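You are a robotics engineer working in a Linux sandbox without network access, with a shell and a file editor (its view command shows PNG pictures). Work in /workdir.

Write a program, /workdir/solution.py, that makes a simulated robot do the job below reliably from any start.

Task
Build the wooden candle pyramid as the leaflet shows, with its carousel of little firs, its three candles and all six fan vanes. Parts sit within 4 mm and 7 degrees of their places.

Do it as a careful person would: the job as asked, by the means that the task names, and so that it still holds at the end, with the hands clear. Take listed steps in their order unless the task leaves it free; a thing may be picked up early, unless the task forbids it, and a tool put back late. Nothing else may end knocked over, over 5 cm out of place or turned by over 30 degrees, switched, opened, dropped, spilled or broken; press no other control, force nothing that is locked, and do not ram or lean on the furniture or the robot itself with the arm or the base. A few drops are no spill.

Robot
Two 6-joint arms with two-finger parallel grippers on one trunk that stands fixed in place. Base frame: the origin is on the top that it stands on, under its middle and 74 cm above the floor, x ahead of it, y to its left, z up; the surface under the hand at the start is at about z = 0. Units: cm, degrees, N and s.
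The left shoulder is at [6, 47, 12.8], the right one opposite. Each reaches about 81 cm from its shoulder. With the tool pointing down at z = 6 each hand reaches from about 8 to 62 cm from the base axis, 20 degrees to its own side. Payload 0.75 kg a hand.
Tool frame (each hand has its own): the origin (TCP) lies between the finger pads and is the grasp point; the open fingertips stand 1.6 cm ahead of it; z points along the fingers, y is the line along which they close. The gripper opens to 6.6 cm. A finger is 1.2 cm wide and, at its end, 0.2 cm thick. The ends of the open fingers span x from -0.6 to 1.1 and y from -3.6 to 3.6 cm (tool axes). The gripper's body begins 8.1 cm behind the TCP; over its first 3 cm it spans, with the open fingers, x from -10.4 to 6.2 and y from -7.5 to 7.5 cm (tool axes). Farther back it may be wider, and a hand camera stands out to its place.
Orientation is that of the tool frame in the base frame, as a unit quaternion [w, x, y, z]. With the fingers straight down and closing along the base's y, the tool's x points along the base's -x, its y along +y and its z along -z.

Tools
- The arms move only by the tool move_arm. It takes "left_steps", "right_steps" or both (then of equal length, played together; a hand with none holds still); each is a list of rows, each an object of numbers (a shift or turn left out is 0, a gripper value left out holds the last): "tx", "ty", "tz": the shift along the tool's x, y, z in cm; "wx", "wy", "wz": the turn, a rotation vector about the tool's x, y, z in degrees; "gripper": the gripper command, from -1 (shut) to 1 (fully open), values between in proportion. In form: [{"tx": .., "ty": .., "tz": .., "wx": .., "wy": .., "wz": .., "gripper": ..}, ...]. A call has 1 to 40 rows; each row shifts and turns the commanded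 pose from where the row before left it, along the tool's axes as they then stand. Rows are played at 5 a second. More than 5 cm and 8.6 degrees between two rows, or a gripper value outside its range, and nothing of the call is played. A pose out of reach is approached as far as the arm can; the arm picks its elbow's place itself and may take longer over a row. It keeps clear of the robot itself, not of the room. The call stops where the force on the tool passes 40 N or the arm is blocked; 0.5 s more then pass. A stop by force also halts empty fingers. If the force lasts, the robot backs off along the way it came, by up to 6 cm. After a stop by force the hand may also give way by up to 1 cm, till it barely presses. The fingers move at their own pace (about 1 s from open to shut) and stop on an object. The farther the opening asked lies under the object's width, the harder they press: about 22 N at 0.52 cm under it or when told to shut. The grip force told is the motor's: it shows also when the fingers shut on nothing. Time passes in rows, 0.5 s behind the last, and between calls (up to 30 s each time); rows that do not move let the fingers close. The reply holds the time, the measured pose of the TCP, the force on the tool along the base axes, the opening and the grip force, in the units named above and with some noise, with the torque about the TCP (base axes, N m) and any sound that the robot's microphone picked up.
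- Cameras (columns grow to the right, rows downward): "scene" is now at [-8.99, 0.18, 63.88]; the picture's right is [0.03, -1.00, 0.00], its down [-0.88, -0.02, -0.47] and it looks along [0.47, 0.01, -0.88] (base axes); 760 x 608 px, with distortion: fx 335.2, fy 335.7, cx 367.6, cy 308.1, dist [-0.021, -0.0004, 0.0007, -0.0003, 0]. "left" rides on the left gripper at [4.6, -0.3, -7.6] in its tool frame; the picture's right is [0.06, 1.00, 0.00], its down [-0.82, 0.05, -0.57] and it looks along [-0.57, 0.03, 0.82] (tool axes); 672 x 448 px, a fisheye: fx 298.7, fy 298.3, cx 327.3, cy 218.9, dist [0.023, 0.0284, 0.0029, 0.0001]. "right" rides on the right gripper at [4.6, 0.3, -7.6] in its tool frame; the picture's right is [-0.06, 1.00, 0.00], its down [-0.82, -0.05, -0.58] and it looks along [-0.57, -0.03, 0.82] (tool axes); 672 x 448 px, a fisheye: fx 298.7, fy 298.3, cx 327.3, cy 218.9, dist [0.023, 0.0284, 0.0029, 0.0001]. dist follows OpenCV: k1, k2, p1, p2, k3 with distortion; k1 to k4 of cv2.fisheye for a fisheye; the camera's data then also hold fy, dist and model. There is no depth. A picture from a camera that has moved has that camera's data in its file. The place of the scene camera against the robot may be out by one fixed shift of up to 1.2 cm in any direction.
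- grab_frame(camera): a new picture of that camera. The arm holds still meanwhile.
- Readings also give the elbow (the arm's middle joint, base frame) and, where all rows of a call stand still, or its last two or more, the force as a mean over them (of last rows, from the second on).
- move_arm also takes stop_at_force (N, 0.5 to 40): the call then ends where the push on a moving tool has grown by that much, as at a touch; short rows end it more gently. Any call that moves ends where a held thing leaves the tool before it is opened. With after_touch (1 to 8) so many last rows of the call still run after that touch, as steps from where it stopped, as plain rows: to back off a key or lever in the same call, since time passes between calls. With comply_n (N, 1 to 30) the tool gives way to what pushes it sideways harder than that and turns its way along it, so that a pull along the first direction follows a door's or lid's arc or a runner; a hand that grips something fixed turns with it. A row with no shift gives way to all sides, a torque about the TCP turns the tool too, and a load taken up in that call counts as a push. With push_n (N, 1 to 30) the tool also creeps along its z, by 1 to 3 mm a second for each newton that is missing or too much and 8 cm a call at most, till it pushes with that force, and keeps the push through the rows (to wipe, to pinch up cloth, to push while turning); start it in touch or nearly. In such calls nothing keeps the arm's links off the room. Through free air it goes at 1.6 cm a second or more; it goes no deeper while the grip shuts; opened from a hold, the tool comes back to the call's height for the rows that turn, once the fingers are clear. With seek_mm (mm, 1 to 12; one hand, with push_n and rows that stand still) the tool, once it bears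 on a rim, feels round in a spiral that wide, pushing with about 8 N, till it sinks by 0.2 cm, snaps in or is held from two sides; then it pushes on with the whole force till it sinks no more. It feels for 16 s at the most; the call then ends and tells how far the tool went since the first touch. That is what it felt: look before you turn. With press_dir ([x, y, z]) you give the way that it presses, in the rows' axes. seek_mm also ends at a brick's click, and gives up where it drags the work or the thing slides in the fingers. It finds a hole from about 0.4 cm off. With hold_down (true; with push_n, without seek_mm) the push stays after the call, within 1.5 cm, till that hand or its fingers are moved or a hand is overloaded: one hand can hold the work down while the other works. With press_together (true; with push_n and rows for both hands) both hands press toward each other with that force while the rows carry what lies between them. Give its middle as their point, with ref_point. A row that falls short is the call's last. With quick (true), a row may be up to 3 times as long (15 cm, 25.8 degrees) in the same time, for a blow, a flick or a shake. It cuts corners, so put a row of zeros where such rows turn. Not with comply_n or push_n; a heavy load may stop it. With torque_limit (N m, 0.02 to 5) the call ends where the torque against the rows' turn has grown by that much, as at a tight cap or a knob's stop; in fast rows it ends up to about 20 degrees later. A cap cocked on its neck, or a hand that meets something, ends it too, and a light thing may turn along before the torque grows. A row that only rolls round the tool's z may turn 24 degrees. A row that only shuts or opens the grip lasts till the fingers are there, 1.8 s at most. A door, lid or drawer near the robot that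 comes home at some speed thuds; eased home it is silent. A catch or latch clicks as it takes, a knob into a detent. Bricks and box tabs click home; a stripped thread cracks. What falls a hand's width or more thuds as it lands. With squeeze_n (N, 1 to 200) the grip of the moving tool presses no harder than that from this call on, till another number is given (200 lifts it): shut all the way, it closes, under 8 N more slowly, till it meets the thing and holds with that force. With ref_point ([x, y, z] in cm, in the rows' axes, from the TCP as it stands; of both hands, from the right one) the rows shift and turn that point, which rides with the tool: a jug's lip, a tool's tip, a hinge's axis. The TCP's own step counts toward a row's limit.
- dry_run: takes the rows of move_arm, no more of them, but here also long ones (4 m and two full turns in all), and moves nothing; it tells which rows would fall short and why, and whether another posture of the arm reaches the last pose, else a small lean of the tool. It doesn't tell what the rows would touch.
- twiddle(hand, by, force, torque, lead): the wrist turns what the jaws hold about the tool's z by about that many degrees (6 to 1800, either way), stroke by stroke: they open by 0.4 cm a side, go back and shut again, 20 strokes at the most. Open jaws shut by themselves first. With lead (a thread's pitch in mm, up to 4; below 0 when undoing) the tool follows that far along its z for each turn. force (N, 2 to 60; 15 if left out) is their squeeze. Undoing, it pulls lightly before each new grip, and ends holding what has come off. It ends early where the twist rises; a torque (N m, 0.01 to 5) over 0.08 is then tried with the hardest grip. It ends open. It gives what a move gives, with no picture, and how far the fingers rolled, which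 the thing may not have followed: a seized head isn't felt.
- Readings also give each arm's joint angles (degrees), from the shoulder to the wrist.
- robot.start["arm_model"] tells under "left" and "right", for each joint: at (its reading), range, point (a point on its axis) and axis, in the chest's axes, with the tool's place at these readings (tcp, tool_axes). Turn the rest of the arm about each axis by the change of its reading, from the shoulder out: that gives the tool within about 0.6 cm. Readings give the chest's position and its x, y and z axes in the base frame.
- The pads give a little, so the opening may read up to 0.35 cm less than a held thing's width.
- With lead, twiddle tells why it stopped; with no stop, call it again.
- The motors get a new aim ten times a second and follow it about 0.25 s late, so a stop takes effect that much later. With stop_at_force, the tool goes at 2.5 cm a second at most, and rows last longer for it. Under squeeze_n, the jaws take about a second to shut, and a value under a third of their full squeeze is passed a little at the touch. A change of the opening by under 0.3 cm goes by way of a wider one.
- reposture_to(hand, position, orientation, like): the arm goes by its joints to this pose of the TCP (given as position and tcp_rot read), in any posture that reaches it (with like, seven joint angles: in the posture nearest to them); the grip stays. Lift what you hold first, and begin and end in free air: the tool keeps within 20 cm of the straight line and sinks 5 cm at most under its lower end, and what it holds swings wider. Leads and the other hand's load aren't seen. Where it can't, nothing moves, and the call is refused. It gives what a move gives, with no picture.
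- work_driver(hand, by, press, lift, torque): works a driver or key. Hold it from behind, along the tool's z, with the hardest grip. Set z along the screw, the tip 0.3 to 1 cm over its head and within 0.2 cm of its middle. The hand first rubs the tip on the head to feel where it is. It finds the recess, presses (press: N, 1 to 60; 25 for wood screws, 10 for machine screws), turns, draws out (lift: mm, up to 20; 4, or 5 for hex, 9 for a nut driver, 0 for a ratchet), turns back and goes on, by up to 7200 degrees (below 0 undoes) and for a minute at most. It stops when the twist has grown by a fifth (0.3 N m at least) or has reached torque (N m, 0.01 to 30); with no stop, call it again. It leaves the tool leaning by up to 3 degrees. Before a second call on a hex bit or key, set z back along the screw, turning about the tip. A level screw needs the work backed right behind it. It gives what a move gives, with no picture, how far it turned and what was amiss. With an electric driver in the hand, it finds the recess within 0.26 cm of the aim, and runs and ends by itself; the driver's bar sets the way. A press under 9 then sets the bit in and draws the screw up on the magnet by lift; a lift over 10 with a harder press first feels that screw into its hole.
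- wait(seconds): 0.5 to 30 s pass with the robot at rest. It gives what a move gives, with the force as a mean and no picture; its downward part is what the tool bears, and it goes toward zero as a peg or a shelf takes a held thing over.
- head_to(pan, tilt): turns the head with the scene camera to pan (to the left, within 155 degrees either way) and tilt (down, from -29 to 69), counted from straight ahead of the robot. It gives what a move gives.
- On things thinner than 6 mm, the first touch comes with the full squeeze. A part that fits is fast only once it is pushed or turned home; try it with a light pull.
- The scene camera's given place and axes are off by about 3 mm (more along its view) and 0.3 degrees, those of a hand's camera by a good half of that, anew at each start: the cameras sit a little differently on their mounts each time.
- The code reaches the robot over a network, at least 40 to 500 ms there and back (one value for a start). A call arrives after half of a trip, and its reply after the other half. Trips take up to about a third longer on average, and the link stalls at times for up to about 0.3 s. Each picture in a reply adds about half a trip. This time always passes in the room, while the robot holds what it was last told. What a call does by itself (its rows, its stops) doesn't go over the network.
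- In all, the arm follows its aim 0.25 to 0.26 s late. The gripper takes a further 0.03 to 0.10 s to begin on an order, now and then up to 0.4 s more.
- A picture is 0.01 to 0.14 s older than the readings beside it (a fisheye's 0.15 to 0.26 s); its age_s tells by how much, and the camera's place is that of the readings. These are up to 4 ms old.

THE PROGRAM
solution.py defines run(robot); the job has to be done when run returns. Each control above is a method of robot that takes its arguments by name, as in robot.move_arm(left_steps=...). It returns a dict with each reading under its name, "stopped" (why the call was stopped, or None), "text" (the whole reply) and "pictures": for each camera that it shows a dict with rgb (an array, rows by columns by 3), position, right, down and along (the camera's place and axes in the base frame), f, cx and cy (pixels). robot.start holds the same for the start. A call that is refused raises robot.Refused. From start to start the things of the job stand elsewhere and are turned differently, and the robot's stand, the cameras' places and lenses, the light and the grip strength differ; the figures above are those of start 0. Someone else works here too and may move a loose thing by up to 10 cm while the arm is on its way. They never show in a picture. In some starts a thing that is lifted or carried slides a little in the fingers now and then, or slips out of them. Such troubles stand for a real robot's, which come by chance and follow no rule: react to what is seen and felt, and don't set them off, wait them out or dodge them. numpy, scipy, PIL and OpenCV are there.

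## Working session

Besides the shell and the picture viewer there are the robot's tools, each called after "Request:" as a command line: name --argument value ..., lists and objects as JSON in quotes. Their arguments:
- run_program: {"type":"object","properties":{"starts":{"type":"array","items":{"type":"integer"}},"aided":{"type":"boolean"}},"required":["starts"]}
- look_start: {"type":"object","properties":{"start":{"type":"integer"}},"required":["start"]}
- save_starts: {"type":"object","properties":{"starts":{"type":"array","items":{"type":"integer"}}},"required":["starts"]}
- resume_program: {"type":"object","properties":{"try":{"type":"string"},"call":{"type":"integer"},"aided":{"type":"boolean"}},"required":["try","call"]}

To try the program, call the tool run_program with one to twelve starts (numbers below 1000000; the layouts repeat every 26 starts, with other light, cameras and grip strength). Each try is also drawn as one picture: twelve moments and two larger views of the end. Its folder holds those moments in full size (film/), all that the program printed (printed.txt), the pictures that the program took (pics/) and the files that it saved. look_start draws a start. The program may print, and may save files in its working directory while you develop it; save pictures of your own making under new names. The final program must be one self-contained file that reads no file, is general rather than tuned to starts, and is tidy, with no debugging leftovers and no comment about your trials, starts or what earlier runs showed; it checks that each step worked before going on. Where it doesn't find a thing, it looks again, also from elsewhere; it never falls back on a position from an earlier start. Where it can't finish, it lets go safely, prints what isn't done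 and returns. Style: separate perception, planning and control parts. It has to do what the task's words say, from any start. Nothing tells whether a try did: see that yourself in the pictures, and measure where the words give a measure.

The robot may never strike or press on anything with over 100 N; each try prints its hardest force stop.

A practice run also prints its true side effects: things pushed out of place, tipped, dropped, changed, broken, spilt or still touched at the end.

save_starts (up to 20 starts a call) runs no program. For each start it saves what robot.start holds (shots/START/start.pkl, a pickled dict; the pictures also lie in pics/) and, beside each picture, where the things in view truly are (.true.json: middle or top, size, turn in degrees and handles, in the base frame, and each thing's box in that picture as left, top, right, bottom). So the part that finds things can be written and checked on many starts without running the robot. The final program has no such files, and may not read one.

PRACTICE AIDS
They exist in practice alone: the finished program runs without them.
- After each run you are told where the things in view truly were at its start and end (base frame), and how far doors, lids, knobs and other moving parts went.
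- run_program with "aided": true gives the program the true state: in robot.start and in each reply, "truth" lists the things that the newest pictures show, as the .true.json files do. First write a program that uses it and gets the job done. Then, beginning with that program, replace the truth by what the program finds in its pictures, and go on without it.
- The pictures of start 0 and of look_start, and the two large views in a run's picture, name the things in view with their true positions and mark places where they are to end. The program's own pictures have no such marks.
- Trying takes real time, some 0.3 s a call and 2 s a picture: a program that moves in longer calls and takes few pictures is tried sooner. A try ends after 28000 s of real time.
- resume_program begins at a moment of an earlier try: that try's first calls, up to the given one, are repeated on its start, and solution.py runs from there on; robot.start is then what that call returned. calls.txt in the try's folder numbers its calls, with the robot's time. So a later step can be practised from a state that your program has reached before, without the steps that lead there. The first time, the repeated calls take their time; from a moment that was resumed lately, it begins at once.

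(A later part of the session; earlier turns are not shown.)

```bash
cd /workdir; sed -n 1,420p solution.py
```

```text
"""Builds the wooden candle pyramid with two arms, in the order of its leaflet."""

from functools import lru_cache
from itertools import combinations, compress, islice, product

import cv2
import numpy as np
from scipy.linalg import block_diag
from scipy.ndimage import gaussian_filter1d, maximum_filter1d
from scipy.optimize import linear_sum_assignment
from scipy.spatial import ConvexHull, cKDTree
from scipy.spatial.transform import Rotation


# ======================================================================================
# Geometry: poses are 4 x 4 matrices, lengths are in cm and angles in degrees
# ======================================================================================

X, Y, Z = np.eye(3)
RAD = np.pi / 180


def unit(v):
    v = np.asarray(v, float)
    return v / np.maximum(np.linalg.norm(v, axis=-1, keepdims=True), 1e-12)


def rot(vector):
    """The rotation matrix of a rotation vector."""
    return cv2.Rodrigues(np.asarray(vector, float) * RAD)[0]


def rotvec(matrix):
    return Rotation.from_matrix(matrix).as_rotvec() / RAD


def pose(place=(0, 0, 0), axes=None):
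    result = np.eye(4)
    result[:3, 3] = place
    if axes is not None:
        result[:3, :3] = axes
    return result


def turn(vector):
    return pose(axes=rot(vector))


def pivot(point, vector):
    """A turn about an axis through a point."""
    return pose(point, rot(vector)) @ pose(-np.asarray(point))


def inverse(t):
    return pose(-t[:3, :3].T @ t[:3, 3], t[:3, :3].T)


def apply(t, points):
    return np.asarray(points, float) @ t[:3, :3].T + t[:3, 3]


def shifted(t, shift):
    """The pose moved along the outer frame's axes."""
    return pose(t[:3, 3] + shift, t[:3, :3])


def nudged(t, step):
    """The pose after a step (shift, rotation vector) given in its own axes."""
    return t @ pose(step[:3], rot(step[3:]))


def step_between(a, b):
    """The step that nudges pose a to pose b."""
    d = inverse(a) @ b
    return np.r_[d[:3, 3], rotvec(d[:3, :3])]


def near(a, b, distance, angle):
    """Whether two poses differ by less than this distance and this angle."""
    step = step_between(a, b)
    return np.linalg.norm(step[:3]) < distance and np.linalg.norm(step[3:]) < angle


def angle_between(a, b):
    return np.arccos(np.clip(unit(a) @ unit(b), -1, 1)) / RAD


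def swing(a, b):
    """The smallest rotation that takes direction a to direction b."""
    return rot(unit(np.cross(a, b)) * angle_between(a, b))


def heading(v):
    return np.arctan2(v[1], v[0]) / RAD


def wrap(angle, period=360):
    return (angle + period / 2) % period - period / 2


def polar(radius, angle, z=0.0):
    return np.array([radius * np.cos(angle * RAD), radius * np.sin(angle * RAD), z])


def nearest_twin(goal, near, symmetry):
    """Of the poses that differ from a goal by a symmetry about z, the one nearest to another."""
    spin = heading(goal[:3, :3].T @ swing(near[:3, 2], goal[:3, 2]) @ near[:3, 0])
    return goal @ turn((spin - (wrap(spin, symmetry) if symmetry else 0)) * Z)


def covariance(spread, about, where):
    """For steps in the axes of one pose, the covariance of six sigmas that hold about another."""
    seen = inverse(where) @ about
    carry = block_diag(seen[:3, :3], seen[:3, :3])
    carry[:3, 3:] = np.cross(seen[:3, 3], seen[:3, :3].T).T * RAD
    return carry @ np.diag(np.square(spread)) @ carry.T


class Link:
    """An uncertain relative pose. Chains of links place the cameras and the things."""

    def __init__(self, value, spread=None):
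        self.pose = self.mean = value
        self.info = None
        if spread is not None:
            self.expect(value, spread)

    def expect(self, value, spread):
        """Start from this pose, believed to within spread (six sigmas or a covariance)."""
        spread = np.asarray(spread, float)
        self.pose = self.mean = value
        self.info = np.diag(spread ** -2.0) if spread.ndim == 1 else np.linalg.inv(spread)


def chain_pose(chain):
    result = np.eye(4)
    for link in chain:
        result = result @ link.pose
    return result


class Kinematics:
    """The joints of one arm, with the offsets by which their readings are out.

    Joint angles here are: azimuth, upper arm from upright, elbow bend, forearm roll,
    wrist bend, hand roll. "Read" poses are what the motors tell; "true" poses are
    where the hand really is.
    """

    AXES = (Z, Y, Y, Z, Y, Z)
    OFFSET_SPREAD = (1.5, 0.3, 0.5, 3.0, 3.0, 3.0)
    LOWEST = np.array([-170, -60, 21, -110, 14, -168])
    HIGHEST = np.array([170, 76, 152, 110, 121, 168])
    RESERVE = 0.55      # how far short of full stretch the arm always stays; a straight elbow can jam

    def __init__(self, model, chest):
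        points = np.array(model['point'], float)
        self.shoulder = self.read_shoulder = np.asarray(chest, float) + points[1]
        self.upper = np.linalg.norm(points[3] - points[1])
        self.fore = np.linalg.norm(points[5] - points[3])
        self.hand = np.linalg.norm(model['tcp'] - points[5])
        self.offsets = [Link(np.eye(4), np.r_[[0.005] * 3, 0.01 + spread * axis])
                        for axis, spread in zip(self.AXES, self.OFFSET_SPREAD)]
        self.foot = Link(pose(self.shoulder), (0.3, 0.3, 0.3, 0.01, 0.01, 0.01))
        self.bias = np.zeros(6)

    def adopt_offsets(self):
        """Take over the fitted offsets for the conversions between read and true."""
        self.shoulder = self.foot.pose[:3, 3].copy()
        self.bias = np.array([rotvec(link.pose[:3, :3]) @ axis
                              for link, axis in zip(self.offsets, self.AXES)])
        for link, axis, angle in zip(self.offsets, self.AXES, self.bias):
            link.pose = turn(axis * angle)

    def stages(self, joints):
        places = (self.shoulder, 0 * Z, self.upper * Z, self.fore * Z, 0 * Z, self.hand * Z)
        return [pose(place, rot(axis * angle))
                for place, axis, angle in zip(places, self.AXES, joints)]

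    def forward(self, joints):
        return np.linalg.multi_dot(self.stages(joints))

    def read_joints(self, hand):
        """The joint readings that go with a read hand pose."""
        return self.solve(shifted(hand, self.shoulder - self.read_shoulder), 0)

    def read_hand(self, joints):
        return shifted(self.forward(joints), self.read_shoulder - self.shoulder)

    def chain(self, joints):
        """Links from the room to the true hand at these joint readings."""
        stages = [turn(joints[0] * Z)] + self.stages(joints)[1:]
        return [self.foot] + [link for stage, offset in zip(stages, self.offsets)
                              for link in (Link(stage), offset)]

    def solve(self, hands, reserve=RESERVE):
        """The joint angles for one or many hand poses; out of reach, the arm points their way."""
        wrist = hands[..., :3, 3] - self.hand * hands[..., :3, 2] - self.shoulder
        span = np.linalg.norm(wrist, axis=-1)
        azimuth, lean = np.arctan2(wrist[..., 1], wrist[..., 0]), np.arccos(wrist[..., 2] / span)
        span = np.minimum(span, self.upper + self.fore - reserve)
        first, second = (np.arccos(np.clip((a * a + span ** 2 - b * b) / (2 * a * span), -1, 1))
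                         for a, b in ((self.upper, self.fore), (self.fore, self.upper)))
        across = np.stack([-np.sin(azimuth), np.cos(azimuth), 0 * azimuth], -1)
        slope = (lean + second)[..., None]
        along = np.sin(slope) * np.cross(across, Z) + np.cos(slope) * Z
        rest = np.stack([np.cross(across, along), across, along], -2) @ hands[..., :3, :3]
        return np.stack([azimuth, lean - first, first + second,
                         np.arctan2(rest[..., 1, 2], rest[..., 0, 2]),
                         np.arccos(np.clip(rest[..., 2, 2], -1, 1)),
                         np.arctan2(rest[..., 2, 1], -rest[..., 2, 0])], -1) / RAD

    def slack(self, joints):
        """By how many degrees these true joint angles stay inside the limits."""
        return np.minimum(joints - self.bias - self.LOWEST, self.HIGHEST - joints + self.bias).min(-1)

    def limited(self, joints):
        return np.clip(joints, self.LOWEST + self.bias + 2, self.HIGHEST + self.bias - 2)

    def strain(self, hands):
        """A cost for awkward hand poses, infinite for those out of reach."""
        joints = self.solve(hands)
        slack = self.slack(joints)
        cost = (np.clip(1 - slack / 22, 0, 1) ** 2 + 0.3 * (joints[..., 3] / 90) ** 2
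                + 0.2 * (joints[..., 5] / 170) ** 2)
        return np.where(slack > 0, cost, np.inf)


# ======================================================================================
# Perception 0: materials
# ======================================================================================

HOLE, WALNUT, BRASS, BEECH, GREEN, NAVY, RED, WHITE, BLACK, FELT, CLUTTER = range(11)

# Ranges of log(red / green), log(blue / green) and log(brightness), relative to white.
PAINTS = np.array([
    [(-9, 9), (-9, 9), (-9, -1.0)],
    [(0.17, 0.55), (-0.45, -0.05), (-2.6, -0.5)],
    [(0.03, 0.35), (-1.60, -0.30), (-2.4, 0.4)],
    [(0.06, 0.35), (-0.60, -0.15), (-1.5, 0.4)],
    [(-0.80, -0.18), (-0.60, -0.10), (-2.8, -0.7)],
    [(-0.07, 0.13), (0.20, 0.80), (-2.6, -1.1)],
    [(0.45, 2.00), (-0.20, 0.25), (-2.4, -0.2)],
    [(-0.07, 0.09), (-0.17, 0.06), (-1.0, 0.5)],
    [(-0.13, 0.10), (-0.10, 0.20), (-4.0, -1.2)],
    [(-0.20, 0.00), (0.15, 0.34), (-1.7, -0.2)],
    [(-9, 9), (-9, 9), (-9, 9)],
])


def colour_features(colours):
    """The three features of PAINTS for colours that are relative to white."""
    logs = np.log(colours + 0.04)
    return np.stack([logs[..., 0] - logs[..., 1], logs[..., 2] - logs[..., 1],
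                     np.log(colours.mean(-1) + 0.04)], axis=-1)


def paint_match(colours, paints):
    """From 0 to 1: how well colours (relative to white) suit these materials."""
    features, limits = colour_features(colours), PAINTS[paints]
    excess = np.maximum(np.maximum(limits[..., 0] - features, features - limits[..., 1]), 0)
    return np.exp(-0.5 * ((excess / (0.04, 0.05, 0.2)) ** 2).sum(-1))


def cast_of(rgb):
    """A camera's colour cast, from a picture whose bright parts are mostly table, leaflet and wall."""
    pixels = np.asarray(rgb)[::4, ::4].reshape(-1, 3) + np.float32(1)
    pixels = pixels[pixels.max(1) < 250]
    bright = pixels[pixels.min(1) > 0.6 * np.percentile(pixels.min(1), 97)]
    return np.median(bright / bright[:, 1:2], axis=0)


def white_of(rgb, cast):
    """The colour that white things have in a picture."""
    pixels = rgb[::4, ::4].reshape(-1, 3)
    brightest = pixels[pixels.min(1) >= np.percentile(pixels.min(1), 94)]
    return np.float32(max(np.median(brightest[:, 1]), 165) * cast)


def unclipped(rgb, cast):
    """A picture's colours; where red is cut off, it is made up as on white and wooden things."""
    red, green, blue = cv2.split(rgb.astype(np.float32))
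    likely = cast[0] * green * np.sqrt(green * cast[2] / (blue + 1))
    return cv2.merge([np.maximum(red, likely * (red > 250)), green, blue])


# ======================================================================================
# Perception 1: shapes that can be projected into a picture
# ======================================================================================

SAMPLE_PITCH = 0.12
PLANES_PER_SOLID = 14


class Shape:
    """A rigid model: convex solids that hide things and edges that show in pictures."""

    def __init__(self):
        self.solids = []        # plane equations, inside where normal . x + offset < 0
        self.corners = []       # the corner points of each solid
        self.paints = []        # the material of each solid
        self.cones = []         # turned faces, whose outline depends on the viewpoint
        self.holes = []         # the rim points of each hole in a top face
        self.rows = []          # fixed edge samples: point, tangent, two normals, paint

    def _solid(self, corners, paint):
        hull = ConvexHull(corners)
        planes = hull.equations[np.unique(hull.equations.round(4) + 0.0, axis=0,
                                          return_index=True)[1]]
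        self.solids.append(np.resize(planes, (PLANES_PER_SOLID, 4)))
        self.corners.append(np.asarray(corners, float))
        self.paints.append(paint)
        return planes

    def line(self, a, b, normal_a, normal_b, paint):
        a, b = np.asarray(a, float), np.asarray(b, float)
        length = np.linalg.norm(b - a)
        count = int(np.clip(length / SAMPLE_PITCH, 2, 40))
        for s in (np.arange(count) + 0.5) / count:
            self.rows.append([*(a + s * (b - a)), *((b - a) / count), *normal_a, *normal_b, paint])

    def circle(self, centre, radius, normal_a, normal_b, paint):
        """A level circle; the normals beside it are given as (outward, upward)."""
        count = int(np.clip(2 * np.pi * radius / SAMPLE_PITCH, 20, 120))
        for angle in np.arange(count) * 360 / count:
            out = polar(1, angle)
            self.rows.append([*(centre + radius * out),
                              *polar(2 * np.pi * radius / count, angle + 90),
                              *(normal_a[0] * out + normal_a[1] * Z),
                              *(normal_b[0] * out + normal_b[1] * Z), paint])

    def block(self, corners, paint, edges=True):
        """A convex solid with flat faces."""
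        corners = np.asarray(corners, float)
        planes = self._solid(corners, paint)
        touches = np.abs(corners @ planes[:, :3].T + planes[:, 3]) < 1e-3
        for i, j in combinations(range(len(planes)) if edges else (), 2):
            ends = corners[touches[:, i] & touches[:, j]]
            if len(ends) == 2:
                self.line(*ends, planes[i, :3], planes[j, :3], paint)

    def box(self, xs, ys, zs, paint, at=np.eye(4), edges=True):
        self.block(apply(at, list(product(xs, ys, zs))), paint, edges)

    def lathe(self, profile, paint, at=np.zeros(3)):
        """A turned body; the profile lists (radius, height) from the bottom up."""
        profile = [(0, profile[0][1]), *profile, (0, profile[-1][1])]
        faces = list(zip(profile, profile[1:]))
        normals = [unit([z1 - z0, r0 - r1]) for (r0, z0), (r1, z1) in faces]
        for (r0, z0), (r1, z1) in faces:
            if z1 > z0:
                self.cones.append((at, r0, z0, r1, z1, paint))
                self._solid([at + polar(r, a, z) for r, z in ((r0, z0), (r1, z1))
                             for a in range(0, 360, 30)], paint)
        for (radius, z), below, above in zip(profile[1:], normals, normals[1:]):
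            if radius > 0.1:
                self.circle(at + z * Z, radius, below, above, paint)

    def hole(self, centre, radius):
        self.holes.append(np.array([centre + polar(radius, a) for a in range(0, 360, 30)]))
        self.circle(np.asarray(centre, float), radius, (0, 1), (0, 1), HOLE)

    def slot(self, xs, ys, z, at=np.eye(4)):
        ring = apply(at, [(xs[i], ys[j], z) for i, j in ((0, 0), (1, 0), (1, 1), (0, 1))])
        self.holes.append(ring)
        for a, b in zip(ring, np.roll(ring, -1, axis=0)):
            self.line(a, b, Z, Z, HOLE)

    def done(self):
        self.rows = np.array(self.rows, float).reshape(-1, 13)
        self.solids = np.array(self.solids)
        self.middles = np.array([(c.min(0) + c.max(0)) / 2 for c in self.corners])
        self.middle = (np.vstack(self.corners).min(0) + np.vstack(self.corners).max(0)) / 2
        self.radii = np.array([np.linalg.norm(c - m, axis=1).max()
                               for c, m in zip(self.corners, self.middles)])
        return self

    def edges_from(self, eye):
        """Edge samples that face the eye: points, tangents, outward directions, paints.

        The outward direction is zero on creases, which have the thing on both sides.
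        """
        points, tangents, a, b = (self.rows[:, i:i + 3] for i in (0, 3, 6, 9))
        paints = self.rows[:, 12].astype(int)
        rays = unit(eye - points)
        facing_a, facing_b = (rays * a).sum(1), (rays * b).sum(1)
        front, back = np.maximum(facing_a, facing_b), np.minimum(facing_a, facing_b)
        outline = (front > 0) & (back <= 0)
        crease = (back > 0.2) & ((a * b).sum(1) < 0.6)
        mark = (paints == HOLE) & (front > 0.2)
        outward = (a + b) * outline[:, None] + np.cross(tangents, a) * mark[:, None]
        keep = outline | crease | mark
        found = [(points[keep], tangents[keep], outward[keep], paints[keep])]
        for at, r0, z0, r1, z1, paint in self.cones:
            slope, rel = (r1 - r0) / (z1 - z0), eye - at
            cosine = (r0 + slope * (rel[2] - z0)) / max(np.hypot(rel[0], rel[1]), 1e-9)
            if abs(cosine) < 1:
                count = int(np.clip((z1 - z0) / SAMPLE_PITCH, 2, 80))
                s = (np.arange(count)[:, None] + 0.5) / count
                for sign in (-1, 1):
                    out = polar(1, heading(rel) + sign * np.arccos(cosine) / RAD)
                    along = (r1 - r0) * out + (z1 - z0) * Z
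                    found.append((at + r0 * out + z0 * Z + s * along,
                                  np.tile(along / count, (count, 1)),
                                  np.tile(out - slope * Z, (count, 1)), np.full(count, paint)))
        return [np.concatenate(column) for column in zip(*found)]

    def hides(self, eye, points, grow=0.0):
        """Which points are hidden from the eye by this shape, grown by a margin."""
        rays = points - eye
        to_middle = self.middles - eye
        along = np.clip(rays @ to_middle.T / (rays ** 2).sum(1)[:, None], 0, 1)
        miss = np.linalg.norm(along[..., None] * rays[:, None] - to_middle, axis=2)
        ray, solid = np.nonzero(miss < self.radii + 2 * max(grow, 0))
        planes = self.solids[solid]
        start = planes[..., :3] @ eye + planes[..., 3] - grow
        rate = np.einsum('npk,nk->np', planes[..., :3], rays[ray])
        crossing = -start / np.where(np.abs(rate) < 1e-9, 1e-9, rate)
        enters = np.where(rate < 0, crossing, 0).max(1, initial=0)
        leaves = np.where(rate >= 0, crossing, 1).min(1, initial=1)
```

```bash
cd /workdir; sed -n 450,602p solution.py; sed -n 685,992p solution.py
```

```text
class Kind:
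    """One sort of thing. Its origin is at the foot of its axis, and z is up when it is fitted.

    paint: its main material; symmetry: the turn about z after which it looks the same;
    rests: its poses on a table, the usual one first; grips: the places to hold it;
    sockets: the places where other things go into or onto it.
    """

    def __init__(self, name, shape, paint, symmetry, rests=(UPRIGHT,), grips=(), sockets=(),
                 grain=0.4):
        self.name, self.shape, self.paint, self.symmetry = name, shape.done(), paint, symmetry
        self.rests, self.grips, self.sockets = rests, grips, sockets
        self.cloud = shape.surface(grain)
        self.sample = self.cloud[::len(self.cloud) // 60 + 1]
        self.twins = np.array([turn(angle * Z) for angle in range(0, 360, symmetry or 10)])


class Grip:
    """A place where the pads can hold a part, with the part's width there.

    depth: how far ahead of the TCP it is held; pitch: the hand's best lean from the part's
    axis; spins: the turns about that axis that suit; roll: a turn of it about the part's x.
    """

    def __init__(self, point, width, cost=0.0, depth=0.6, pitch=35, spins=(0,), roll=0):
        self.frame, self.width, self.cost = pose(point, rot(roll * X)), width, cost
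        self.pad, self.pitch, self.spins = np.array([0.33, 0, depth]), pitch, spins


class Socket:
    """Where a kind of part sits when it is home, and how far it travels in contact before.

    play: the sigmas of its shift, lean and spin there; turns: whether it spins freely;
    droop: by how much it tips under its own weight.
    """

    def __init__(self, kind, place, travel, yaw=0, play=(0.02, 0.5, 2), turns=False, droop=0):
        self.kind, self.pose, self.travel = kind, pose(place, rot(yaw * Z)), travel
        shift, lean, spin = play
        self.spread, self.turns = (shift, shift, 0.05, lean, lean, spin), turns
        self.droop = pivot(travel / 2 * Z, droop * Y)


def lying(height, tilt=90):
    return pose(height * Z, rot(tilt * Y))


def spindle_kind():
    shape = Shape()
    shape.lathe([(0.25, 0), (0.39, 0.3), (0.39, 17.2), (0.25, 17.5)], BRASS)
    return Kind('spindle', shape, BRASS, ROUND, [lying(0.4)],
                [Grip(7.5 * Z, 0.8), Grip(10 * Z, 0.8, 0.4), Grip(13 * Z, 0.8, 1)]
                + [Grip(z * Z, 0.8, 2 + abs(z - 9) / 2, 1.3) for z in (7.5, 9, 11, 13)],
                [Socket(DISC, 3 * Z, 14.5, play=(0.03, 1, 10), turns=True),
                 Socket(HUB, 15.6 * Z, 1.9, play=(0.03, 3, 10), turns=True)])


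def pillar_kind():
    shape = Shape()
    peg = [(0.25, 0), (0.38, 0.35), (0.38, 1.3)]
    half = [(0.8, 1.3), (0.8, 2.46), (0.6, 2.88), (0.73, 3.29), (0.6, 3.85), (0.76, 5.3)]
    shape.lathe(peg, BEECH)
    shape.lathe(half + [(r, 12.1 - z) for r, z in half[::-1]], NAVY)
    shape.lathe([(r, 12.1 - z) for r, z in peg[::-1]], BEECH)
    return Kind('pillar', shape, NAVY, ROUND, [lying(0.8)],
                [Grip(z * Z, 1.6, cost + extra, depth) for z, cost in ((6.05, 0), (10.2, 1))
                 for depth, extra in ((0.6, 0), (1.05, 2))])


def candle_kind():
    shape = Shape()
    shape.lathe([(0.55, 0), (0.7, 0.3), (0.7, 5.79), (0.2, 6.5)], WHITE)
    return Kind('candle', shape, WHITE, ROUND, [lying(0.7), UPRIGHT],
                [Grip(4 * Z, 1.4), Grip(5 * Z, 1.4, 0.3)]
                + [Grip(z * Z, 1.4, 2, 1.1) for z in (1, 2.5, 4, 5)])


def fir_kind():
    shape = Shape()
    shape.lathe([(0.16, 0), (0.29, 0.25), (0.29, 0.78)], BEECH)
    shape.lathe([(1.235, 0.78), (1.235, 1.57), (0.815, 2.42), (1.03, 2.42), (0.49, 3.73),
                 (0.735, 3.73), (0.09, 5.4)], GREEN)
    return Kind('fir', shape, GREEN, ROUND, [UPRIGHT, lying(0.12, 36), lying(1.56, 103.3)],
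                [Grip(1.6 * Z, 2.45, depth=1.15), Grip(2.8 * Z, 2.0, 1.5, depth=1.0)])


def vane_kind():
    shape = Shape()
    shape.box((-0.68, 0.68), (-0.215, 0.215), (0, 2.48), BEECH)
    shape.box((0.6, 1.5), (-0.215, 0.215), (1.45, 2.48), BEECH)
    shape.box((1.46, 3.49), (-0.585, 0.585), (1.42, 2.53), BEECH)
    blade = [(x, side * y, z) for x, y in ((3.47, 0.6), (9.1, 2.11), (10.09, 1.62), (10.47, 0.1))
             for side in (-1, 1) for z in (-0.13, 0.13)]
    shape.block(apply(pose(1.98 * Z, rot(30.3 * X)), blade), BEECH)
    rests = [pose(height * Z, rot(pitch * Y) @ rot(roll * X)) for roll, pitch, height in VANE_RESTS]
    places = ((0.15, 2.2, 0.45, 0, 0), (2.35, 2, 1.17, 2, 0), (2.35, 2, 1.11, 3, 90),
              (2.35, 2, 1.11, 3, -90), (2.35, 2, 1.17, 3, 180), (0.15, 2, 0.45, 3, 180))
    grips = [Grip((x, 0, z), width, cost + spin / 150, 1.1, 0, [spin], roll)
             for (x, z, width, cost, roll), spin in product(places, (0, 180))]
    return Kind('vane', shape, BEECH, 360, rests, grips)


def hub_kind():
    shape = Shape()
    shape.lathe([(2.9, 0.03), (2.9, 2.42)], BEECH)
    shape.lathe([(0.37, 2.42), (0.66, 3.2), (0.585, 4.06), (0.06, 4.82)], BRASS)
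    for angle in range(0, 360, 60):
        shape.slot((1.05, 2.46), (-0.24, 0.24), 2.42, turn(angle * Z))
    return Kind('hub', shape, BEECH, 60, [UPRIGHT, lying(2.9), lying(3.72, 139.8)],
                [Grip(1.5 * Z, 5.8, spins=range(0, 60, 10))],
                [Socket(VANE, polar(1.79, a, 1.07), 1.35, a, (0.02, 1, 0.7), droop=2.6)
                 for a in range(0, 360, 60)])


def disc_kind():
    shape = Shape()
    shape.lathe([(4.78, 0.03), (4.78, 1.19)], WHITE)
    shape.lathe([(1.0, 1.19), (1.0, 2.8)], WHITE)
    shape.hole(2.8 * Z, 0.42)
    for angle in (0, 120, 240):
        shape.hole(polar(3.21, angle, 1.19), 0.315)
    return Kind('disc', shape, WHITE, 120, grips=[Grip(2.35 * Z, 2.0, 0, 1.0, 50, range(0, 120, 10))],
                sockets=[Socket(FIR, polar(3.21, a, 0.46), 0.73) for a in (0, 120, 240)])


def yoke_kind():
    shape = Shape()
    shape.lathe([(1.4, 0.03), (1.4, 2.8)], RED)
    shape.hole(2.8 * Z, 0.465)
    for angle in (0, 120, 240):
        shape.box((1.25, 5.56), (-0.69, 0.69), (0.1, 1.0), RED, turn(angle * Z))
        shape.lathe([(1.2, 0.03), (1.2, 1.11)], RED, polar(6.61, angle))
        shape.hole(polar(6.61, angle, 1.11), 0.44)
    return Kind('yoke', shape, RED, 120, grips=[Grip(2.2 * Z, 2.8, 0, 0.9, 35, range(0, 120, 10))])


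def base_kind():
    shape = Shape()
    shape.block([polar(10.8, a, z) for a in range(0, 360, 60) for z in (0.07, 2)], WALNUT)
    shape.lathe([(1.095, 2), (1.095, 3.4)], BRASS)
    shape.hole(3.4 * Z, 0.41)
    sockets = [Socket(SPINDLE, 0.4 * Z, 3.0, play=(0.02, 0.7, 0.1)),
               Socket(YOKE, 11.5 * Z, 6.4, 60, (0.08, 0.3, 1))]
    for angle in (0, 120, 240):
        shape.lathe([(1.18, 2), (1.18, 3.58)], BRASS, polar(8.31, angle))
        shape.hole(polar(8.31, angle, 3.58), 0.72)
        shape.hole(polar(6.61, angle + 60, 2), 0.39)
        sockets += [Socket(CANDLE, polar(8.31, angle, 2.03), 1.55),
                    Socket(PILLAR, polar(6.61, angle + 60, 0.72), 1.28)]
    return Kind('base', shape, WALNUT, 120, sockets=sockets, grain=0.6)


# ======================================================================================
# Perception 3: pictures, and fitting shapes to their edges
# ======================================================================================

EDGE_NOISE = 0.7        # px, of one edge sample
EDGE_SPACING = 3.0      # px between the samples along an edge


class View:
    """One picture with its lens, the chain that places it, and the things that it may show."""

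    def __init__(self, picture, cast, chain, trim):
        self.rgb = np.asarray(picture['rgb'])
        self.smooth = cv2.GaussianBlur(unclipped(self.rgb, cast), (0, 0), 0.6)
        self.white = white_of(self.rgb, cast)
        self.focal = np.array([picture['f'], picture.get('fy', picture['f'])], float)
        self.centre = np.array([picture['cx'], picture['cy']], float)
        self.dist = np.asarray(picture.get('dist', np.zeros(5)), float)
        self.fisheye = picture.get('model') == 'fisheye'
        self.size = np.array(self.rgb.shape[1::-1])
        self.chain, self.trim = chain, trim     # the trim is the link that is this picture's own
        self.things = {}        # thing -> (shape, chain) at the time of the picture

    @property
    def pose(self):
        return chain_pose(self.chain)

    def add(self, thing):
        self.things[thing] = thing.shape, thing.chain

    def lens(self, local):
        """Pixels of points that are given in the camera's axes."""
        k = self.dist
        if self.fisheye:
            radius = np.maximum(np.hypot(local[:, 0], local[:, 1]), 1e-9)
            theta = np.arctan2(radius, local[:, 2])
            t = theta ** 2
            bent = theta * (1 + t * (k[0] + t * (k[1] + t * (k[2] + t * k[3]))))
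            return local[:, :2] * (bent / radius)[:, None] * self.focal + self.centre
        a, b = np.clip(local[:, :2] / np.maximum(local[:, 2:], 1e-3), -2.5, 2.5).T
        t = a * a + b * b
        gain = 1 + t * (k[0] + t * (k[1] + t * k[4]))
        flat = np.c_[a * gain + 2 * k[2] * a * b + k[3] * (t + 2 * a * a),
                     b * gain + k[2] * (t + 2 * b * b) + 2 * k[3] * a * b]
        return flat * self.focal + self.centre

    def project(self, points):
        return self.lens(apply(inverse(self.pose), np.atleast_2d(points)))

    def rays(self, pixels):
        """The directions in the room along which these pixels look."""
        pixels = np.atleast_2d(np.asarray(pixels, float))
        flat = (pixels - self.centre) / self.focal
        for _ in range(8):
            if self.fisheye:
                theta = np.linalg.norm(flat, axis=1, keepdims=True)
                local = np.c_[flat * np.sinc(theta / np.pi), np.cos(theta)]
            else:
                local = np.c_[flat, np.ones(len(flat))]
            flat = flat + 0.85 * (pixels - self.lens(local)) / self.focal
        return unit(local) @ self.pose[:3, :3].T

    def on_level(self, pixels, z):
        """Where these pixels' rays meet the level plane at height z."""
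        eye, rays = self.pose[:3, 3], self.rays(pixels)
        return eye + rays * ((z - eye[2]) / np.minimum(rays[:, 2:], -1e-3))

    def inside(self, pixels, border=4):
        within = ((pixels > border) & (pixels < self.size - 1 - border)).all(1)
        if self.fisheye:
            within &= np.linalg.norm(pixels - self.centre, axis=1) < 0.5 * self.size[0] - border
        return within

    def colours(self, pixels):
        """Colours at an array (rows, columns, 2) of pixel positions."""
        return cv2.remap(self.smooth, pixels.astype(np.float32), None, cv2.INTER_LINEAR,
                         borderMode=cv2.BORDER_REPLICATE)

    def unhidden(self, points, owner=None, ignored=()):
        """Which points in the room lie in the picture with nothing known before them."""
        eye = self.pose[:3, 3]
        seen = self.inside(self.project(points))
        for thing, (shape, chain) in self.things.items():
            if seen.any() and thing not in ignored:
                back = inverse(chain_pose(chain))
                grow = -0.01 if thing is owner else thing.halo
                seen[seen] = ~shape.hides(apply(back, eye), apply(back, points[seen]), grow)
        return seen


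class Outline:
    """The edges of one thing as one view should show them."""

    def __init__(self, view, thing):
        self.view, self.thing = view, thing
        shape, self.chain = view.things[thing]
        place, camera = chain_pose(self.chain), view.pose
        points, tangents, outward, paints = shape.edges_from(apply(inverse(place), camera[:3, 3]))
        points = apply(place, points)
        local = apply(inverse(camera), points)
        pixels = view.lens(local)
        slopes = np.stack([(view.lens(local + 0.01 * axis) - pixels) / 0.01
                           for axis in camera[:3, :3]], axis=2)
        along = np.einsum('nij,nj->ni', slopes, tangents @ place[:3, :3].T)
        share = np.minimum(np.linalg.norm(along, axis=1) / EDGE_SPACING, 1)
        keep = np.diff(np.floor(np.cumsum(share)), prepend=0) > 0
        keep[keep] = view.unhidden(points[keep], thing)
        normals = unit(along[keep] @ [[0, 1], [-1, 0]])
        slopes, outward = slopes[keep], outward[keep] @ place[:3, :3].T
        normals[np.einsum('ni,nij,nj->n', normals, slopes, outward) < 0] *= -1
        self.points, self.pixels, self.normals = points[keep], pixels[keep], normals
        self.paints, self.crease = paints[keep], ~outward.any(1)
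        self.slopes = np.einsum('ni,nij->nj', normals, slopes)

    def __len__(self):
        return len(self.points)

    def evidence(self, reach, shift=(0, 0)):
        """Offsets along the normals, with the contrast and an edge's likelihood at each."""
        offsets = np.arange(-reach - 2, reach + 2.1, 0.5)
        spots = self.pixels[:, None] + shift + offsets[:, None] * self.normals[:, None]
        aside = (self.normals @ [[0, 1], [-1, 0]])[:, None]
        strip = sum(self.view.colours(spots + s * aside) for s in (-1, 0, 1)) / 3
        inner, outer = strip[:, :-8], strip[:, 8:]
        change = strip[:, 5:-3] - strip[:, 3:-5]
        contrast = np.linalg.norm(change, axis=2)
        relative = contrast / (strip[:, 4:-4].mean(2) + 40)
        likely = relative ** 2 / (relative ** 2 + 0.045 ** 2)
        hole = self.paints == HOLE
        likely[hole] *= change[hole].sum(2) > 0
        own = paint_match(inner / self.view.white, self.paints[:, None])
        other = paint_match(outer / self.view.white, self.paints[:, None])
        fits = np.where(self.crease[:, None], 0.7 * np.minimum(own, other), own * (1 - 0.3 * other))
        likely[~hole] *= 0.15 + 0.85 * fits[~hole]
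        return offsets[4:-4], contrast, likely

    def candidates(self, reach):
        """For each sample, the offsets of the edges near it and their likelihoods."""
        offsets, contrast, likely = self.evidence(reach + 0.5)
        before, here, after = contrast[:, :-2], contrast[:, 1:-1], contrast[:, 2:]
        peak = (here >= before) & (here > after)
        strongest = maximum_filter1d(here, 11, axis=1)
        fine = 0.25 * (before - after) / np.minimum(before - 2 * here + after, -1e-6)
        return (offsets[1:-1] + np.where(peak, fine, 0),
                likely[:, 1:-1] * peak * np.sqrt(here / (strongest + 1e-6)))

    def jacobian(self, links):
        """How each sample moves along its normal when the free links are nudged."""
        result = np.zeros((len(self), 6 * len(links)))
        for chain, sign in ((self.chain, 1), (self.view.chain, -1)):
            frame = np.eye(4)
            for link in chain:
                frame = frame @ link.pose
                if link in links:
                    i = 6 * links.index(link)
                    lever = np.cross(self.points - frame[:3, 3], self.slopes) * RAD
                    result[:, i:i + 3] += sign * self.slopes @ frame[:3, :3]
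                    result[:, i + 3:i + 6] += sign * lever @ frame[:3, :3]
        return result

    def support(self):
        """From 0 to 1: how well the picture bears out the outline where it is now."""
        if len(self) < 6:
            return 0.0
        offsets, likely = self.candidates(2)
        best = (likely * np.exp(-0.5 * (offsets / 1.0) ** 2)).max(1)
        return float(np.average(best, weights=np.where(self.crease, 0.2, 1)))


def fit(sights, links, reaches=(6, 3, 2)):
    """Adjust the links till the outlines of the sights (view, thing) lie on edges.

    Returns the information matrix of the result, priors included.
    """
    prior = block_diag(*[link.info for link in links])
    info = prior
    for reach in reaches:
        outlines = [o for o in (Outline(*sight) for sight in sights) if len(o)]
        if not outlines:
            break
        offsets, likely = map(np.vstack, zip(*[o.candidates(reach) for o in outlines]))
        jacobian = np.vstack([o.jacobian(links) for o in outlines])
        strain = np.concatenate([step_between(link.mean, link.pose) for link in links])
        step = np.zeros(len(strain))
        for width in np.geomspace(0.6 * reach, max(0.2 * reach, 0.6), 8):
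            misses = offsets - (jacobian @ step)[:, None]
            votes = likely * np.exp(-0.5 * (misses / width) ** 2)
            total = votes.sum(1) + 1e-9
            weighted = jacobian.T * (total / (total + 0.15) / max(EDGE_NOISE, 0.5 * width) ** 2)
            info = prior + weighted @ jacobian
            pull = weighted @ ((votes * offsets).sum(1) / total)
            step = np.linalg.solve(info, pull - prior @ strain)
        for link, own in zip(links, step.reshape(-1, 6)):
            link.pose = nudged(link.pose, own)
    return info


def slide_search(sights, reach):
    """The shift in the picture, of up to reach px, that lays these outlines best on edges."""
    outlines = [Outline(*sight) for sight in sights]
    view = sights[0][0]
    pixels, normals, paints = (np.concatenate([getattr(o, name)[~o.crease] for o in outlines])
                               for name in ('pixels', 'normals', 'paints'))
    if len(pixels) < 8:
        return np.zeros(2), 0.0
    few = slice(None, None, len(pixels) // 150 + 1)
    pixels, normals, paints = pixels[few, None], normals[few, None], paints[few, None]

    def scores(shifts, gap):
        inner = view.colours(pixels + shifts - gap * normals)
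        outer = view.colours(pixels + shifts + gap * normals)
        relative = np.linalg.norm(outer - inner, axis=2) / ((inner + outer).mean(2) / 2 + 40)
        edge = relative ** 2 / (relative ** 2 + 0.12 ** 2)
        own = paint_match(inner / view.white, paints)
        other = paint_match(outer / view.white, paints)
        fits = np.where(paints == HOLE, (outer - inner).sum(2) > 0, own * (1 - 0.3 * other))
        return (edge * (0.15 + 0.85 * fits)).mean(0)

    best = np.zeros(2)
    for span, pitch in ((reach, max(2.0, reach / 12)), (max(2.0, reach / 12), 1.0)):
        steps = np.arange(-np.ceil(span / pitch), np.ceil(span / pitch) + 1) * pitch
        shifts = best + np.array(list(product(steps, steps)))
        score = scores(shifts, max(1.3, 0.8 * pitch))
        best = shifts[np.argmax(score * (1 - 0.1 * (shifts ** 2).sum(1) / reach ** 2))]
    return best, float(score.max())


def capture(sights, links, reach):
    """Bring outlines that are up to reach px off near enough to their edges for a fit."""
    shift, score = slide_search(sights, reach)
    if score > 0:
        outlines = [Outline(*sight) for sight in sights]
        jacobian = np.vstack([o.jacobian(links) for o in outlines])
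        wanted = np.concatenate([o.normals @ shift for o in outlines])
        weight = 10 / len(wanted)
        prior = block_diag(*[link.info for link in links])
        step = np.linalg.solve(prior + weight * jacobian.T @ jacobian, weight * jacobian.T @ wanted)
        for link, own in zip(links, step.reshape(-1, 6)):
            link.pose = nudged(link.pose, own)
    return score


# ======================================================================================
# Perception 4: the things on the table, and finding them in a picture
# ======================================================================================

ZONE = np.array([(-6, -37), (73, 55)])      # the part of the table that is searched
ON_TABLE = (0.5, 0.5, 0.03, 0.6, 0.6, 10)   # sigmas of a pose, along and about the room's axes
PROPPED = (0.5, 0.5, 0.4, 12, 12, 12)
FLAT = (0.3, 0.3, 0.01, 0.02, 0.02, 2)
PADS = pose((0.33, 0, 1))                   # where the fingers hold, in the tool's axes
IN_HAND = (0.25, 0.03, 0.25, 1, 6, 1)       # sigmas of a held part, along and about those axes
ROLLING = np.diag([0, 0, 0, 0, 0, 3]) ** 2  # what a held wheel adds to that, in its own axes


class Thing:
    """A thing and what is believed of its pose, relative to what bears or holds it."""

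    halo = 0.05
    meant_for = None        # the socket that it was picked up for

    def __init__(self, kind, where, spread=ON_TABLE, host=None, socket=None):
        self.kind = kind
        self.put(where, spread, host, socket)

    def put(self, where, spread, host=None, socket=None, about=None):
        """Believe it to be at this pose, to within sigmas in given axes, its socket's or the room's."""
        self.host, self.socket, self.spread = host, socket, spread
        if about is None:
            about = where @ pose(min(socket.travel, 2) / 2 * Z) if socket else pose(where[:3, 3])
        self.rolls = spread is IN_HAND and self.kind in WHEELS
        self.link = Link(inverse(host.pose) @ where if host else where,
                         covariance(spread, about, where) + self.rolls * ROLLING)

    @property
    def shape(self):
        return self.kind.shape

    @property
    def chain(self):
        return (self.host.chain if self.host else []) + [self.link]

    @property
    def pose(self):
        return chain_pose(self.chain)

    @property
    def middle(self):
        return apply(self.pose, self.shape.middle)

    @property
    def cloud(self):
        return apply(self.pose, self.kind.cloud)

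    @property
    def sample(self):
        return apply(self.pose, self.kind.sample)


def in_zone(points):
    return ((points[:, :2] > ZONE[0]) & (points[:, :2] < ZONE[1])).all(1)


def seated(host, socket):
    """A new part that sits home in a socket."""
    return Thing(socket.kind, host.pose @ socket.pose @ socket.droop, socket.spread, host, socket)
```

```bash
cd /workdir; sed -n 1272,1660p solution.py
```

```text
EVERYTHING = (*FIXTURES, YOKE, HUB, FIR, VANE, PILLAR, SPINDLE, DISC, CANDLE)


def camera_pose(picture):
    axes = np.column_stack([picture['right'], picture['down'], picture['along']])
    return pose(picture['position'], Rotation.from_matrix(axes).as_matrix())


def lineage(thing):
    """A thing and the things that bear it."""
    return [thing] + lineage(thing.host) if isinstance(thing, Thing) else []


def turns(thing):
    return bool(thing.socket and thing.socket.turns)


def is_held(thing):
    return bool(thing.host) and not isinstance(thing.host, Thing)


def support(sights):
    """From 0 to 1: how well the pictures bear out these sights (view, thing); SEEN if hidden."""
    outlines = [o for o in (Outline(*sight) for sight in sights) if len(o) > 5]
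    return SEEN + sum((o.support() - SEEN) * len(o) for o in outlines) / max(sum(map(len, outlines)), 25)


def appraise(sights):
    """How much edge these sights explain beyond chance, and those that are poorly borne out."""
    marks = [(len(o), o.support()) for o in (Outline(*sight) for sight in sights)]
    return (sum(count * (mark - SEEN) for count, mark in marks if count > 5),
            [sight for sight, (count, mark) in zip(sights, marks) if count > 20 and mark < GOOD])


def snapshot(links):
    return {link: (link.pose, link.mean) for link in links}


def restore(state):
    for link in state:
        link.pose, link.mean = state[link]


def exposure(view, thing):
    """The share of a thing that a view should show."""
    return view.unhidden(thing.sample, ignored=[thing]).mean()


class World:
    """All known things, and how far the pyramid has got."""

    def __init__(self):
        self.things = [Thing(TRUNK, np.eye(4))]
        self.refuted = []       # supposed things that a look from near did not bear out

    def of(self, *kinds):
        return [thing for thing in self.things if thing.kind in kinds]

    def on(self, *hosts):
        return [thing for thing in self.things if thing.host in hosts]

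    def built(self, *kinds):
        return [thing for thing in self.of(*kinds) if lineage(thing)[-1].kind is BASE]

    def spare(self, *kinds):
        return [thing for thing in self.of(*kinds) if thing not in self.built(*kinds)]

    def loose(self, *kinds):
        return [thing for thing in self.of(*kinds) if not thing.host]

    def empty_sockets(self, kind):
        return [(host, socket) for host in self.things for socket in host.kind.sockets
                if socket.kind is kind and not any(thing.socket is socket for thing in self.things)]

    def vacancies(self, kind):
        """The pyramid's empty sockets for a kind, as (host, socket)."""
        return [(host, socket) for host, socket in self.empty_sockets(kind)
                if lineage(host)[-1].kind is BASE]

    def to_do(self):
        """The kinds that the pyramid still lacks, in the leaflet's order."""
        return [kind for kind, count in LEAFLET.items() if len(self.built(kind)) < count]

    def missing(self, kind):
        return LEAFLET.get(kind, 1) - len(self.of(kind))

    def forget(self, *things):
        self.things = [other for other in self.things if set(things).isdisjoint(lineage(other))]


class Measurement:
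    """Fits things, all that bears them, and the cameras, to views of one moment."""

    def __init__(self, world, views, things):
        self.world, self.views, self.things = world, views, things
        self.family = list(dict.fromkeys(member for thing in things for member in lineage(thing)))
        self.riders = [thing for thing in world.on(*filter(turns, self.family))]
        self.frame = [thing for thing in self.family if thing not in self.riders]
        self.trims = [view.trim for view in views]
        self.links = [thing.link for thing in self.frame] + self.trims
        self.all_links = self.links + [thing.link for thing in self.riders]
        self.sights = list(product(views, self.frame + self.riders))

    def aim(self, view, reach):
        """Lay a view on the things that stand still."""
        still = dict.fromkeys(self.world.of(*FIXTURES) + [
            thing for thing in self.frame if thing.host and not is_held(thing)])
        capture(list(product([view], still)), [view.trim], reach)
        fit(list(product([view], still)), [view.trim], (5, 3))

    def refine(self):
        fit(list(product(self.views, self.frame)), self.links, (6, 3))
        if self.riders:
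            fit(self.sights, self.links, (8, 4))
        fit(self.sights, self.all_links, (3, 2))

    def spins(self, rotor):
        """The turns of the disc or the hub at which its holes and its parts seem to be."""
        riders = {thing.socket: thing for thing in self.world.on(rotor)}
        angles = np.arange(0, rotor.kind.symmetry, 1.5) - rotor.kind.symmetry / 2
        places, scores = np.array([rotor.pose @ turn(angle * Z) for angle in angles]), 0
        for view in self.views:
            search = Search(view)
            for socket in rotor.kind.sockets:
                mark, paint = ((socket.kind.shape.middle, socket.kind.paint)
                               if socket in riders else ((socket.travel + 0.1) * Z, HOLE))
                points = (places @ socket.pose @ pose(mark))[:, :3, 3]
                seen = view.unhidden(points, rotor, riders.values())
                scores += (search.match_at(paint, points) - 0.5) * seen
        scores = gaussian_filter1d(scores, 1.5, mode='wrap') - np.abs(angles) / 150
        peaks = np.nonzero(scores == maximum_filter1d(scores, 9, mode='wrap'))[0]
        return angles[peaks[np.argsort(-scores[peaks])[:4]]]

    def match_ends(self, thing):
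        """Slide a held thing along its axis to where its ends show, as its sides look alike all along."""
        link, start, merits = thing.link, thing.link.pose, {}
        for shift in np.arange(-12, 13) / 5:
            link.pose = start @ pose(shift * Z)
            merits[shift] = appraise(list(product(self.views, [thing])))[0] - abs(shift)
        merits[0] = max(merits[0] + 2, 20)      # it takes a clear gain and a good fit to move it
        shift = max(merits, key=merits.get)
        link.pose, link.mean = (start, link.mean) @ pose(shift * Z)
        if shift:
            self.refine()

    def doubts(self, view, thing):
        """Tries out, one at each turn, the reasons why a view may not bear a thing out."""
        thing = thing.host if thing in self.riders else thing
        link, own = thing.link, [(view, member) for member in [thing] + self.riders * turns(thing)]
        if turns(thing):
            for spin in (-6, 6, *self.spins(thing)):
                link.pose, link.mean = link.pose @ turn(spin * Z), link.mean @ turn(spin * Z)
                yield
        elif is_held(thing):
            for drop in (0.7, 1.4, 2.1, -0.8):
                link.pose = link.mean = shifted(link.mean, -drop * thing.host.pose[2, :3] * (1, 0, 1))
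                yield capture(own, [link], 14)
            for swivel in (0, -7, 7, -15, 15, -26, 26):
                link.pose, link.mean = pivot(PADS[:3, 3], swivel * Y) @ (link.pose, link.mean)
                yield capture(own, [link], 22)
            for spin in (-8, 8, -16, 16, -25, 25, -35, 35) if thing.rolls else ():
                link.pose, link.mean = link.pose @ turn(spin * Z), link.mean @ turn(spin * Z)
                yield capture(own, [link], 14)
        elif thing in self.things:
            yield capture(own, [link], 22)
            for bearing in range(0, 360, 60) if thing.socket else ():
                link.pose = link.mean @ turn(polar(2.5 * thing.spread[3], bearing))
                yield
        for trim in self.trims if is_held(thing) else [view.trim]:
            yield capture(own, [trim], 20)

    def run(self, reach):
        for view in self.views:
            self.aim(view, reach)
        for thing in self.things:
            if not thing.host and thing.kind is not BASE:
                capture([(self.views[0], thing)], [thing.link], reach)
        self.refine()
        for thing in filter(is_held, self.things) if len(self.views) > 1 else ():
            self.match_ends(thing)
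        (merit, poor), best, tried = appraise(self.sights), snapshot(self.all_links), set()
        while untried := [sight for sight in poor if self.subject(sight) not in tried]:
            sight, start = untried[0], best
            tried.add(self.subject(sight))
            for _ in self.doubts(*sight):
                self.refine()
                result = appraise(self.sights)
                if result[0] > merit + 5:
                    (merit, poor), best = result, snapshot(self.all_links)
                if self.subject(sight) not in map(self.subject, poor):
                    break
                restore(start)
            restore(best)
        self.adopt()

    def subject(self, sight):
        _, thing = sight
        return thing.host if thing in self.riders else thing if turns(thing) else sight

    def adopt(self):
        """Expect each thing where it is now, in so far as it is free to move."""
        for thing in self.frame:
            link = thing.link
            if turns(thing) or thing.rolls:
                link.mean = nearest_twin(link.mean, link.pose, ROUND)
            if is_held(thing):
                slid = step_between(PADS, link.pose @ inverse(link.mean) @ PADS) * (1, 0, 1, 0, 1, 0)
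                link.mean = nudged(PADS, slid) @ inverse(PADS) @ link.mean
            elif not thing.host:
                link.mean = link.pose


class Eyes:
    """Takes pictures and keeps the world up to date with them."""

    def __init__(self, robot, arms, world):
        self.robot, self.arms, self.world = robot, arms, world
        self.head_error = Link(np.eye(4), (0.7, 0.7, 0.7, 0.3, 0.3, 0.3))
        self.casts = {name: cast_of(picture['rgb']) for name, picture in robot.start['pictures'].items()}

    def look(self, arm=None):
        """A new view from an arm's camera, or from the head's."""
        name = arm.side if arm else 'scene'
        reply = self.robot.grab_frame(camera=name)
        picture = reply['pictures'][name]
        self.arms[0].readings.update(reply)
        if arm:
            trim, before = Link(np.eye(4), TRIM_SPREAD), arm.trim
            trim.pose, arm.trim = before.pose, trim
            view = View(picture, self.casts[name], arm.chain + [arm.mount], trim)
        else:
            trim = Link(np.eye(4), 0.2 * np.array(TRIM_SPREAD))
            view = View(picture, self.casts[name], [Link(camera_pose(picture)), self.head_error, trim], trim)
        for thing in self.world.things + self.arms:
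            view.add(thing)
        return view

    def discover(self, view, kinds=EVERYTHING):
        """Search a view for those things of these kinds that the world still lacks."""
        search = Search(view, self.world.refuted)
        for kind in kinds:
            for place in self.world.empty_sockets(kind):
                if self.world.missing(kind) > 0 and search.accept(part := seated(*place), 0.95):
                    self.world.things.append(part)
            if self.world.missing(kind) > 0:
                self.world.things += (search.find_mat() if kind is MAT else
                                      search.find_racked(kind) if kind in RACKS else
                                      search.find(kind, self.world.missing(kind)))

    def landmarks(self):
        return self.world.of(*FIXTURES, YOKE, HUB)

    def register(self, arm, view, first):
        """Lay a hand's view on the landmarks; its first view also sets its offsets and its mount."""
        offsets, sights = arm.kin.offsets, [(view, thing) for thing in self.landmarks()]
        if first:
            capture([(view, arm)], [arm.mount], 14)
            fit([(view, arm)], [arm.mount], (6, 4, 2))
        before, results = snapshot(offsets), []
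        for roll in (0, -4, 4, -8, 8) if first else (0, -3, 3):
            restore(before)
            offsets[5].pose = offsets[5].pose @ turn(roll * Z)
            capture(sights, offsets, 50 if first else 26)
            fit(sights, offsets, (10, 6, 3))
            results.append((support(sights), snapshot(offsets), arm.pose))
        score, fitted, hand = max(results, key=lambda result: result[0])
        restore(fitted if first and score > SEEN else before)
        if score > SEEN:
            view.trim.pose = view.trim.pose @ inverse(arm.pose) @ hand
        return score > SEEN

    def calibrate(self, views):
        """Adjust the joints' offsets, the cameras and the landmarks to all these views at once."""
        links = [thing.link for thing in self.landmarks()] + [view.trim for view in views]
        sights = [(view, thing) for view in views for thing in self.landmarks()]
        for arm in self.arms:
            links += arm.kin.offsets + [arm.kin.foot, arm.mount]
            sights += [(view, arm) for view in views if arm.mount in view.chain][:2]
        fit(sights, links + [self.head_error], (4, 3, 2))
        for arm in self.arms:
            arm.kin.adopt_offsets()
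        for thing in self.landmarks():
            thing.link.mean = thing.link.pose

    def discord(self, view):
        """How much a view is at odds with the calibration; above 1, it is not to be trusted."""
        strain = np.linalg.norm(step_between(np.eye(4), view.trim.pose) / TRIM_SPREAD)
        return strain / 5 + 9 * (support([(view, thing) for thing in self.landmarks()]) < SEEN)

    def measure(self, views, things, reach=12):
        """Refine the poses of things in views of one moment; gives their supports."""
        Measurement(self.world, views, things).run(reach)
        return [support([(view, thing) for view in views]) for thing in things]

    def confirm(self, view, thing):
        """Find a thing again in a view, in whatever way and place it now lies there."""
        before = snapshot([other.link for other in self.world.things])
        self.measure([view], [thing], 14 if view.fisheye else 5)
        del view.things[thing]
        search = Search(view)
        score = search.judge(thing, search.evidence(thing.kind))
        if not thing.socket and score < 1.35:
            for other in search.find(thing.kind):
                del view.things[other]
                if search.scores[other] > score + 0.3 * (thing.kind not in LEAFLET):
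                    score = search.scores[other]
                    alike = 180 if thing.kind in RACKS else thing.kind.symmetry
                    thing.put(nearest_twin(other.pose, thing.pose, alike), other.spread)
        view.add(thing)
        seen = self.measure([view], [thing], 4)[0]
        if score > 0.6 or seen > (SEEN if thing.socket else GOOD):
            return True
        restore(before)
        return False

    def review(self, view, doubtful=()):
        """Follow moved things, find new and doubtful ones afresh, and give those that seem gone."""
        for thing in doubtful:
            if exposure(view, thing) > 0.7:
                self.world.forget(thing)
                del view.things[thing]
        sights = [(view, thing) for thing in self.landmarks()]
        capture(sights, [view.trim], 8)
        fit(sights, [view.trim])
        gone = [thing for thing in self.world.of(BASE, *RACKS, *LEAFLET)
                if not is_held(thing) and exposure(view, thing) > 0.7
                and support([(view, thing)]) < SEEN and not self.confirm(view, thing)]
        self.discover(view)
        return gone


# ======================================================================================
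# Planning: free space, grasps, vantage points and routes
# ======================================================================================

STANDOFF = 4.0          # how far back along the fingers the hand waits before and after a grip
HOVER = 1.5             # how far a carried part clears its socket or the table
LIFT = 5.0              # how much further it rises before it is carried aside
OPEN = 6.6
GAZE = unit((-0.26, 0, 1))      # where a hand's camera sees past its fingers, in the tool's axes
PITCHES = (-90, -70, -50, -40, -30, -20, -10, 0, 10, 20, 30, 38, 45, 51, 56, 70, 90, 110)
ENTERED = 0.4           # how far a part has to be in for its socket to guide it
RELAY_COST = 9.0        # of laying a part down in between, against the costs of moves


def finger_tips(width):
    return FINGER_TIPS + np.sign(FINGER_TIPS[:, 1:2]) * (width / 2 - 1) * Y


@lru_cache(maxsize=None)
def hand_probes(width):
    """Points on the hand, beginning with the dense ones on the fingertips."""
    coarse = hand_shape(width).surface(1.2)
    return np.vstack([finger_tips(width), coarse[coarse[:, 2] <= -1.5]])


def arm_points(arm, joints, width):
    """Points on the hand and then on the forearm at these true joint angles."""
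    stages = arm.kin.stages(joints)
    elbow = np.linalg.multi_dot(stages[:3])
    hand = elbow @ np.linalg.multi_dot(stages[3:])
    return np.vstack([apply(hand, hand_probes(round(width, 1))), apply(elbow, FOREARM)])


def guard_gap(kin, joints, width):
    """How far the hand, as the robot reads it, is from being stopped short of its arm's foot."""
    points = apply(kin.forward(joints - kin.bias), hand_probes(round(width, 1)))
    beside = np.linalg.norm((points - kin.shoulder)[:, :2], axis=1) - 11.1
    return np.maximum(beside, points[:, 2] - 9.3).min()


FINGER_TIPS = np.array([point for point in hand_shape(2).surface(0.4) if point[2] > -1.5])
FOREARM = np.array([polar(3.2, a, z) for a in range(0, 360, 40) for z in range(-2, 31, 2)])


class Space:
    """The room that one arm has between the things, the table and the other arm."""

    def __init__(self, world, arms, arm, without=(), extra=()):
        self.arm = arm
        self.load = np.reshape([apply(part.link.pose, part.kind.cloud) for part in world.on(arm)], (-1, 3))
        things = [thing for thing in world.things
                  if thing not in without and thing.host is not arm and thing.kind is not MAT]
        clouds = [thing.cloud for thing in things]
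        self.bodies = [(thing.shape, inverse(thing.pose)) for thing in things]
        self.bounds = np.array([(cloud.min(0) - 1, cloud.max(0) + 1) for cloud in clouds])
        clouds += [arm_points(other, other.joints, other.width) for other in arms
                   if other is not arm and other not in without]
        self.tree = cKDTree(np.vstack(clouds + list(extra)), balanced_tree=False)
```

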